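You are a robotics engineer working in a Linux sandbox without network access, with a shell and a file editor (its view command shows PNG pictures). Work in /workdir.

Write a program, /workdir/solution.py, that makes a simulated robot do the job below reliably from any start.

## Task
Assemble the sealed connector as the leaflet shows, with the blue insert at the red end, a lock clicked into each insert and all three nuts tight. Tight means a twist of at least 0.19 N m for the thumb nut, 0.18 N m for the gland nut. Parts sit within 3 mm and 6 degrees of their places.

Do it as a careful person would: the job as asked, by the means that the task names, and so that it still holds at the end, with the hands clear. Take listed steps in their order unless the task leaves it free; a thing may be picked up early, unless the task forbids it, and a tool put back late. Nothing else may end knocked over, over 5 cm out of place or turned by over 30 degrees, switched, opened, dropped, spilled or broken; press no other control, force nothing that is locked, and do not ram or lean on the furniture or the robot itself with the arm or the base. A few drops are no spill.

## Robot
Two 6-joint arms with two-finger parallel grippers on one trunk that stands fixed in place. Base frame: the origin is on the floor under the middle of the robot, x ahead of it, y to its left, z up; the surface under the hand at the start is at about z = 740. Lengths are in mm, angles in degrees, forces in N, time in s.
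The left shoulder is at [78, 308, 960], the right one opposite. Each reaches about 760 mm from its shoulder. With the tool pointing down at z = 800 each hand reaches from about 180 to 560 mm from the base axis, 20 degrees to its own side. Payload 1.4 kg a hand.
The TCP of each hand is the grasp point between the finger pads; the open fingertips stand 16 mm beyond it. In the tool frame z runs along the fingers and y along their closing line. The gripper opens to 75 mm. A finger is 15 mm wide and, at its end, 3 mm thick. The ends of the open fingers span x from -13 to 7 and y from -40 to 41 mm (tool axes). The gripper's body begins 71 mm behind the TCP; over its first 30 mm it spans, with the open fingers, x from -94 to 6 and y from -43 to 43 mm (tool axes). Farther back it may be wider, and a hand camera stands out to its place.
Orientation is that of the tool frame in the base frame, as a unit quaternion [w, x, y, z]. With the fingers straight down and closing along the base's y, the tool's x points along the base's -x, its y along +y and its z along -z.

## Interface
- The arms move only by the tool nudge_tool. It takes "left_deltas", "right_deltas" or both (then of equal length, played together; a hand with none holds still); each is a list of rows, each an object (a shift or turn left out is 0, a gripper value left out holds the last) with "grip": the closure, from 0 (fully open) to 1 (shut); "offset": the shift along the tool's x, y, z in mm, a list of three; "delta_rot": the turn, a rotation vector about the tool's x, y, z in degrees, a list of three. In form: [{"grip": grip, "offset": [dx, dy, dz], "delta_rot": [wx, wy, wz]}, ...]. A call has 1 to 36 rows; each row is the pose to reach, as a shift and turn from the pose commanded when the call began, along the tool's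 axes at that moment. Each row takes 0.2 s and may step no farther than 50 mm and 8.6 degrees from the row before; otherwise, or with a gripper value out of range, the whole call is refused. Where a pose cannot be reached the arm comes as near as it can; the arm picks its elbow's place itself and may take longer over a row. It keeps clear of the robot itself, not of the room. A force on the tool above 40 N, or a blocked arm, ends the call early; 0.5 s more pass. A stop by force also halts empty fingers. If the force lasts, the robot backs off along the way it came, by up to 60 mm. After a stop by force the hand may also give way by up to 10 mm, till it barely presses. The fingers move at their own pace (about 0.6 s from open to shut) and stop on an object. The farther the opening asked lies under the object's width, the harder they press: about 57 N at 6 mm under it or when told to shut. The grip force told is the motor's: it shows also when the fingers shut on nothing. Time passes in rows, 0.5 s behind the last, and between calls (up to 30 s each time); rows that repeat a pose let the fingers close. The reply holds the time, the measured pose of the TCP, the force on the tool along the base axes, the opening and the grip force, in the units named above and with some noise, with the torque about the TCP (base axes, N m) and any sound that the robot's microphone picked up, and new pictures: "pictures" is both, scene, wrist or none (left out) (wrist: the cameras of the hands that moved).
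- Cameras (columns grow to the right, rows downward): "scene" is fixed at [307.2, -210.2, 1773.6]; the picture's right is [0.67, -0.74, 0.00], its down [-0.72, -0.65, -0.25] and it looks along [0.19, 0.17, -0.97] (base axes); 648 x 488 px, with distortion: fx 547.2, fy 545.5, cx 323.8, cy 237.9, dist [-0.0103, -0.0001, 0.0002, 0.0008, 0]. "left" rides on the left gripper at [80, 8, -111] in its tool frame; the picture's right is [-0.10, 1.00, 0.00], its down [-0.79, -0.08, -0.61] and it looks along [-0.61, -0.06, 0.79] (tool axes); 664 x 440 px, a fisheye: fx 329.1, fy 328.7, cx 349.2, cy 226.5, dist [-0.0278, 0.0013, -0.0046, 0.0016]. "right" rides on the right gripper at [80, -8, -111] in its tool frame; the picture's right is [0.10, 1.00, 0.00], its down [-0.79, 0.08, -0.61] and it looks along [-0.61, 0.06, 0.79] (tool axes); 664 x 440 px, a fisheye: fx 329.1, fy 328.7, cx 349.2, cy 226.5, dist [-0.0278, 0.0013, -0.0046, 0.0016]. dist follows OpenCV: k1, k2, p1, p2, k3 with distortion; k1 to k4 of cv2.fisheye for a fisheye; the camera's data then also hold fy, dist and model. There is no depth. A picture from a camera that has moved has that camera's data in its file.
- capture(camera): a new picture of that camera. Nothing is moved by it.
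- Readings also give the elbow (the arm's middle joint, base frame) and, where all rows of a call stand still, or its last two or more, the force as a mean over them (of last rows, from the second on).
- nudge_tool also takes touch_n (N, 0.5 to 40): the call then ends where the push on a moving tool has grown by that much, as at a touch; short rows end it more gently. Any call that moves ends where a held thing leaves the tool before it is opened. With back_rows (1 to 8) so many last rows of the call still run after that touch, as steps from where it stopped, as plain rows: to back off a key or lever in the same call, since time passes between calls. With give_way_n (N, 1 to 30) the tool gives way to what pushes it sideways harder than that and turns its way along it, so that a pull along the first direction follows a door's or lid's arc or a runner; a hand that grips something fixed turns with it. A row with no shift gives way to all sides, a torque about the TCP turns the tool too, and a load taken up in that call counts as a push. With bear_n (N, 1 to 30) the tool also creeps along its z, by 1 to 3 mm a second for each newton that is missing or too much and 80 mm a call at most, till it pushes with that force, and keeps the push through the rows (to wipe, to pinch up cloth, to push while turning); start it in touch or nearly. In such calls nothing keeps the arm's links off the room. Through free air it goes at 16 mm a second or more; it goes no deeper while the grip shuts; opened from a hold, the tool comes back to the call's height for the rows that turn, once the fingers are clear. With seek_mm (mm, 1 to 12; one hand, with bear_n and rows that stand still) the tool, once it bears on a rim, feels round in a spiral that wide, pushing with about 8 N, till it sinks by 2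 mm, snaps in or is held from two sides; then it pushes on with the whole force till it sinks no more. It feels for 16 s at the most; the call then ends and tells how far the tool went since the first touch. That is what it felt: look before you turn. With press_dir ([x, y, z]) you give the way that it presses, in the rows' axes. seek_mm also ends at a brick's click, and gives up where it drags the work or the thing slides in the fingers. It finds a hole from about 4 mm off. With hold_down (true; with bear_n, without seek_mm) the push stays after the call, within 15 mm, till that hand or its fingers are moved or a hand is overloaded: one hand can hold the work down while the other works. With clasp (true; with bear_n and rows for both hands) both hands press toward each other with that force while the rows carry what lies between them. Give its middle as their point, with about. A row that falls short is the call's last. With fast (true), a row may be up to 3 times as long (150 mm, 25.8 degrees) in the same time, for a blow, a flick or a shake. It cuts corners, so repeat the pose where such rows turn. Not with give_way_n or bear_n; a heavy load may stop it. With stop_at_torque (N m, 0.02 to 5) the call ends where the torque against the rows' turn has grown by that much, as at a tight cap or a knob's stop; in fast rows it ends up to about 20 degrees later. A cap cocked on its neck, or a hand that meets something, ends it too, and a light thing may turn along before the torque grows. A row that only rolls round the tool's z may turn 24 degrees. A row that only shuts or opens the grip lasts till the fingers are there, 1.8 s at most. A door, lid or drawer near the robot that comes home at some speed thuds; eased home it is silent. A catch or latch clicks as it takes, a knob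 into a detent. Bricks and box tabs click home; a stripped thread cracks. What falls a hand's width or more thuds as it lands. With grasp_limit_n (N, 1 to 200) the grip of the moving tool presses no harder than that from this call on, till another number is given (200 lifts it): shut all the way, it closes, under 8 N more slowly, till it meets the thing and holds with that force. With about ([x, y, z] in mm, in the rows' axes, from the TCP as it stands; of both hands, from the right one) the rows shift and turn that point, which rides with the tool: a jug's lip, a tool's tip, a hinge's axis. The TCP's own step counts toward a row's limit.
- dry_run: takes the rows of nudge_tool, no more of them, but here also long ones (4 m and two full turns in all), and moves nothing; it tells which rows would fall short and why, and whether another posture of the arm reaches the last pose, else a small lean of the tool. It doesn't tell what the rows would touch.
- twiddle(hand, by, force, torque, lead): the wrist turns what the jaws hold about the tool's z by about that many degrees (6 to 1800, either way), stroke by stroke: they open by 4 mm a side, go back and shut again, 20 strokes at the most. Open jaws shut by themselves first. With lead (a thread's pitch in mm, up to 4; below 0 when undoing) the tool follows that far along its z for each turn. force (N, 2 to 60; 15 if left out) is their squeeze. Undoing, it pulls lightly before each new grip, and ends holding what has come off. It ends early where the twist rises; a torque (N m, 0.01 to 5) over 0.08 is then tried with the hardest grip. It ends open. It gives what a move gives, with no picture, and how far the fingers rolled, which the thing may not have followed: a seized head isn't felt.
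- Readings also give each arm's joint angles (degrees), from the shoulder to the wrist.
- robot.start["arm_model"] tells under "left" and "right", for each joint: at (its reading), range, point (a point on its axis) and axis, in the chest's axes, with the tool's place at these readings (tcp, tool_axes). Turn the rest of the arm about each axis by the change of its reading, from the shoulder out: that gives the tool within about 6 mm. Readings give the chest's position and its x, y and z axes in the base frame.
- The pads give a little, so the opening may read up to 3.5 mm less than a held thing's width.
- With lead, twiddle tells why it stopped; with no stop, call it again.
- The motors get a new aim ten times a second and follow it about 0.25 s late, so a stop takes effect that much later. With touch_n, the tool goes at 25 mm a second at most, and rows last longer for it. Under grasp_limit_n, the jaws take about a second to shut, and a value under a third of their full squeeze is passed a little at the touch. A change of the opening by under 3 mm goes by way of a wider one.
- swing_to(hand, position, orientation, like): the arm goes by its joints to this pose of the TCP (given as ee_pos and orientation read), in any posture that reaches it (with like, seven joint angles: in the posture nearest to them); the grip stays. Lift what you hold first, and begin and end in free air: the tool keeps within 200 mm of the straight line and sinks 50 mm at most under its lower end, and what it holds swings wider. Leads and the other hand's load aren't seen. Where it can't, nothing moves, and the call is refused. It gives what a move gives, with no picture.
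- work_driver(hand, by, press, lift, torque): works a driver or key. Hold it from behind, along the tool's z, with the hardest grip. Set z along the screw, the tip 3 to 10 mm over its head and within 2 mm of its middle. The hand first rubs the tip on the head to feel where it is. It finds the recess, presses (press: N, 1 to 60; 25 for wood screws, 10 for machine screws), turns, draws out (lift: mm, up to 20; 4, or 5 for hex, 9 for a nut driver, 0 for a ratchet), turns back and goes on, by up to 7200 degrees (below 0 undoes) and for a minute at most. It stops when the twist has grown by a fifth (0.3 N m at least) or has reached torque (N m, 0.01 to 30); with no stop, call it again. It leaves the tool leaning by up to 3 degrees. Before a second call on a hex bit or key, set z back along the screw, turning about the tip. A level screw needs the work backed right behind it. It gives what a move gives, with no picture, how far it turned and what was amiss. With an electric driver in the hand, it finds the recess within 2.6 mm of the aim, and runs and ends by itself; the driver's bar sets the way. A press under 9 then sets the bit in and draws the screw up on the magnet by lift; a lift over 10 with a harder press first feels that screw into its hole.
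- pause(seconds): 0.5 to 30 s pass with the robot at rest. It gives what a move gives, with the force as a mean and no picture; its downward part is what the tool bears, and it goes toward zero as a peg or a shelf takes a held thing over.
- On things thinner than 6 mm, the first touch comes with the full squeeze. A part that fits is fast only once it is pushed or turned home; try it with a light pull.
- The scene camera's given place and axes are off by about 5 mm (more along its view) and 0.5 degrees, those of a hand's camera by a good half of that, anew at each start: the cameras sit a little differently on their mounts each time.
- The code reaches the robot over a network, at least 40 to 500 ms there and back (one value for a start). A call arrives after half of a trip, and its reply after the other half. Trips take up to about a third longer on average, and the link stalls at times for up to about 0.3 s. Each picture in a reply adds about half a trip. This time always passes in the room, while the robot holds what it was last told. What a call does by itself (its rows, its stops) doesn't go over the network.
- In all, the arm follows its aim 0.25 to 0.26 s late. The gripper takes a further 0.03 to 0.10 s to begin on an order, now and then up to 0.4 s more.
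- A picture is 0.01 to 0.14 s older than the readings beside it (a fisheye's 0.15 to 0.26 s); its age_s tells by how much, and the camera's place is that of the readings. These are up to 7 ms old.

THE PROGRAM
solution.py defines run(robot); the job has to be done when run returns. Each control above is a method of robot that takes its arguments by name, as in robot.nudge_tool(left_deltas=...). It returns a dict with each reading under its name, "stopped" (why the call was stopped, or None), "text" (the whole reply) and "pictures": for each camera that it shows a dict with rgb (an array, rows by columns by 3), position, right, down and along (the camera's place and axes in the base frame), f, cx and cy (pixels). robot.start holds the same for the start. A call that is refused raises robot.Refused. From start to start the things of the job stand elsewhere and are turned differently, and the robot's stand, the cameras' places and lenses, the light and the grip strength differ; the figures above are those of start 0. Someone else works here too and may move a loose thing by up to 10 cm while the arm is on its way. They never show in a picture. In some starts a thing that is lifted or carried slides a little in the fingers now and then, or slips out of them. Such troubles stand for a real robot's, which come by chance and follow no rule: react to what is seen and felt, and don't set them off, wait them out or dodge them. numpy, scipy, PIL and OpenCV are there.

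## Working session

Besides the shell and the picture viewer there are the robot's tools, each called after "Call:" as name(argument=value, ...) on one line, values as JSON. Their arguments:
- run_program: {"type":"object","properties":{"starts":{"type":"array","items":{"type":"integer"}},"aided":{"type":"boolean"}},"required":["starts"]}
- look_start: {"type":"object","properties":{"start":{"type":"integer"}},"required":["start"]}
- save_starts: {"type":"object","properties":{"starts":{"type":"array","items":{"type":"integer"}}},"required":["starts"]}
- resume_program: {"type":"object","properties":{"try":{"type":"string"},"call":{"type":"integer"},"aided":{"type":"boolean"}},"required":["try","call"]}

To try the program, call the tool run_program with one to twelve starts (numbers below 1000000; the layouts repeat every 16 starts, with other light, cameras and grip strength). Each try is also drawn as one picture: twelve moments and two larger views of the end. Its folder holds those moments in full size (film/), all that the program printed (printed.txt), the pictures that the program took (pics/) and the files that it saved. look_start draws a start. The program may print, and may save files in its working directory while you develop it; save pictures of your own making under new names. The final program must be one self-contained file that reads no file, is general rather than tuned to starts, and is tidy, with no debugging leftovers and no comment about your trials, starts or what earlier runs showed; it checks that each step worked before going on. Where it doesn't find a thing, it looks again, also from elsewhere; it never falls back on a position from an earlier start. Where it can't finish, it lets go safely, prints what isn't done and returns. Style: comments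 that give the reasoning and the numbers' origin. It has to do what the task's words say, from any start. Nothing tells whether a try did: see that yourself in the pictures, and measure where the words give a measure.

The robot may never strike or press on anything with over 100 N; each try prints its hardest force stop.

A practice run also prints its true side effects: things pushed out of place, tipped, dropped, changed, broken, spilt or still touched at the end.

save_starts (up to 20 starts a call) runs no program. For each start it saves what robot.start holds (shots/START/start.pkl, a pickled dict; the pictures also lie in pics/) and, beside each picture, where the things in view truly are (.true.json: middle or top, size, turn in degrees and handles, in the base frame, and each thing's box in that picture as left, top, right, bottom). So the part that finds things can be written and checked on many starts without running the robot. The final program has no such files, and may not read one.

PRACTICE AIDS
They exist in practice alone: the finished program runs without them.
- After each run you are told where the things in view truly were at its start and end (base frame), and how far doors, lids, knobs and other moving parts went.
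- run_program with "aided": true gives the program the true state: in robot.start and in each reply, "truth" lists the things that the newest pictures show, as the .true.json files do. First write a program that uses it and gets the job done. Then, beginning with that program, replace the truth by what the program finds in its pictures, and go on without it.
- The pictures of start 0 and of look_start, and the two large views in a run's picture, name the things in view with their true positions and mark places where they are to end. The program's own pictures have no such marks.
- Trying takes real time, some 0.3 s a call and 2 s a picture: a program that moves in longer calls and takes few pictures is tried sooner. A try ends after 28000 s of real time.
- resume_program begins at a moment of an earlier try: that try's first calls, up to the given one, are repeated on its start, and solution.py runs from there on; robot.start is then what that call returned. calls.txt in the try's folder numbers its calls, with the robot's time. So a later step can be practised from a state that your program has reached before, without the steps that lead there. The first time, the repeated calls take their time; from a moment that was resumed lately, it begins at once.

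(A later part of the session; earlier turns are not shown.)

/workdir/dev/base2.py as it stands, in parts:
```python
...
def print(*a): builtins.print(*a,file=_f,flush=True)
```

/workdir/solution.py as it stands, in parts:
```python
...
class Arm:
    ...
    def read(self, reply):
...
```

View /tmp/a78.png

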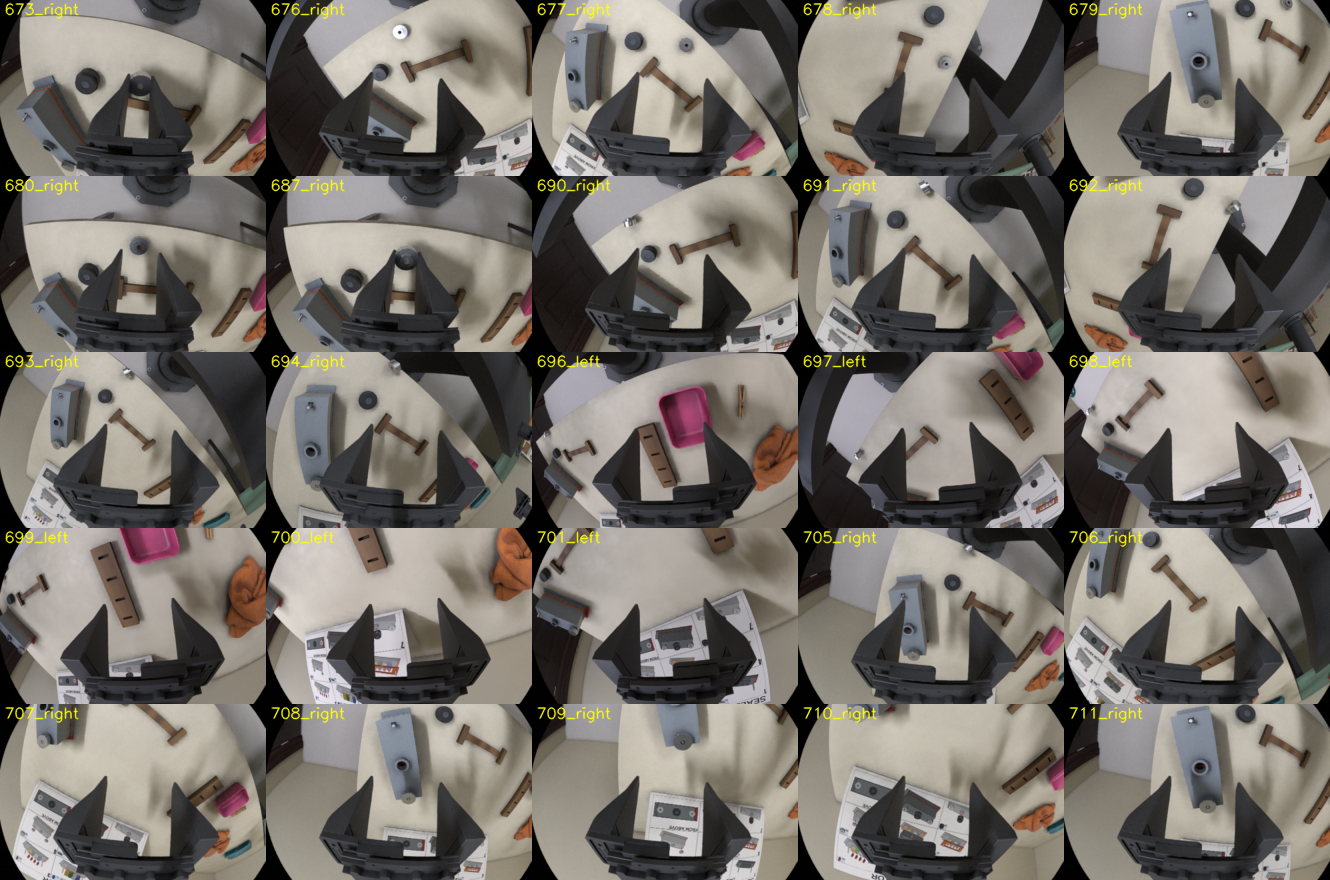

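```bash
cd /workdir; for s in 78 79 80 81 82 83 84 85 86 87 88 89; do cmp -s solution.py runs/038_start$s/solution.py && echo "== $s (same file)" || echo "== $s DIFFERENT"; [ $s -ge 80 ] && cut -c1-140 runs/038_start$s/printed.txt; done; grep -n -E "open\(|pickle|imwrite|imread|truth|DBG" solution.py | head; python -c "import ast;ast.parse(open('solution.py').read());print('parses')"
```

```text
== 78 (same file)
== 79 (same file)
== 80 (same file)
fit the yellow insert: the right arm was stopped on its way
fit the lock: the right arm was stopped on its way
fit the lock: the fingers did not close on the lock
fit the lock: the right arm was stopped on its way
fit the lock: the right arm was stopped on its way
fit the lock: the right arm was stopped on its way
fit the lock: the lock has slipped
fit the lock: the place for the lock is not free
The thumb nut is tight: the wrist read 0.39 N m.
The thumb nut is tight: the wrist read 0.40 N m.
The gland nut is tight: the wrist read 0.75 N m.
The connector is assembled and its nuts are tight.
== 81 (same file)
The thumb nut is tight: the wrist read 0.40 N m.
The thumb nut is tight: the wrist read 0.32 N m.
The gland nut is tight: the wrist read 0.65 N m.
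The connector is assembled and its nuts are tight.
== 82 (same file)
fit the yellow insert: the fingers did not close on the yellow insert
fit the hood: the hood has slipped
The thumb nut is tight: the wrist read 0.35 N m.
The thumb nut is tight: the wrist read 0.29 N m.
The gland nut is tight: the wrist read 0.71 N m.
The connector is assembled and its nuts are tight.
== 83 (same file)
The thumb nut is tight: the wrist read 0.33 N m.
The thumb nut is tight: the wrist read 0.37 N m.
The gland nut is tight: the wrist read 0.69 N m.
The connector is assembled and its nuts are tight.
== 84 (same file)
The thumb nut is tight: the wrist read 0.34 N m.
The thumb nut is tight: the wrist read 0.39 N m.
The gland nut is tight: the wrist read 0.59 N m.
The connector is assembled and its nuts are tight.
== 85 (same file)
fit the green insert: the fingers did not close on the green insert
The thumb nut is tight: the wrist read 0.28 N m.
The thumb nut is tight: the wrist read 0.39 N m.
The gland nut is tight: the wrist read 0.62 N m.
The connector is assembled and its nuts are tight.
== 86 (same file)
fit the hood: the hood has slipped
The thumb nut is tight: the wrist read 0.42 N m.
The thumb nut is tight: the wrist read 0.34 N m.
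The gland nut is tight: the wrist read 0.65 N m.
The connector is assembled and its nuts are tight.
== 87 (same file)
The thumb nut is tight: the wrist read 0.39 N m.
The thumb nut is tight: the wrist read 0.38 N m.
The gland nut is tight: the wrist read 0.59 N m.
The connector is assembled and its nuts are tight.
== 88 (same file)
The thumb nut is tight: the wrist read 0.35 N m.
The thumb nut is tight: the wrist read 0.37 N m.
The gland nut is tight: the wrist read 0.71 N m.
The connector is assembled and its nuts are tight.
== 89 (same file)
fit the lock: the fingers did not close on the lock
The thumb nut is tight: the wrist read 0.36 N m.
The thumb nut is tight: the wrist read 0.30 N m.
The gland nut is tight: the wrist read 0.57 N m.
The connector is assembled and its nuts are tight.
parses
```

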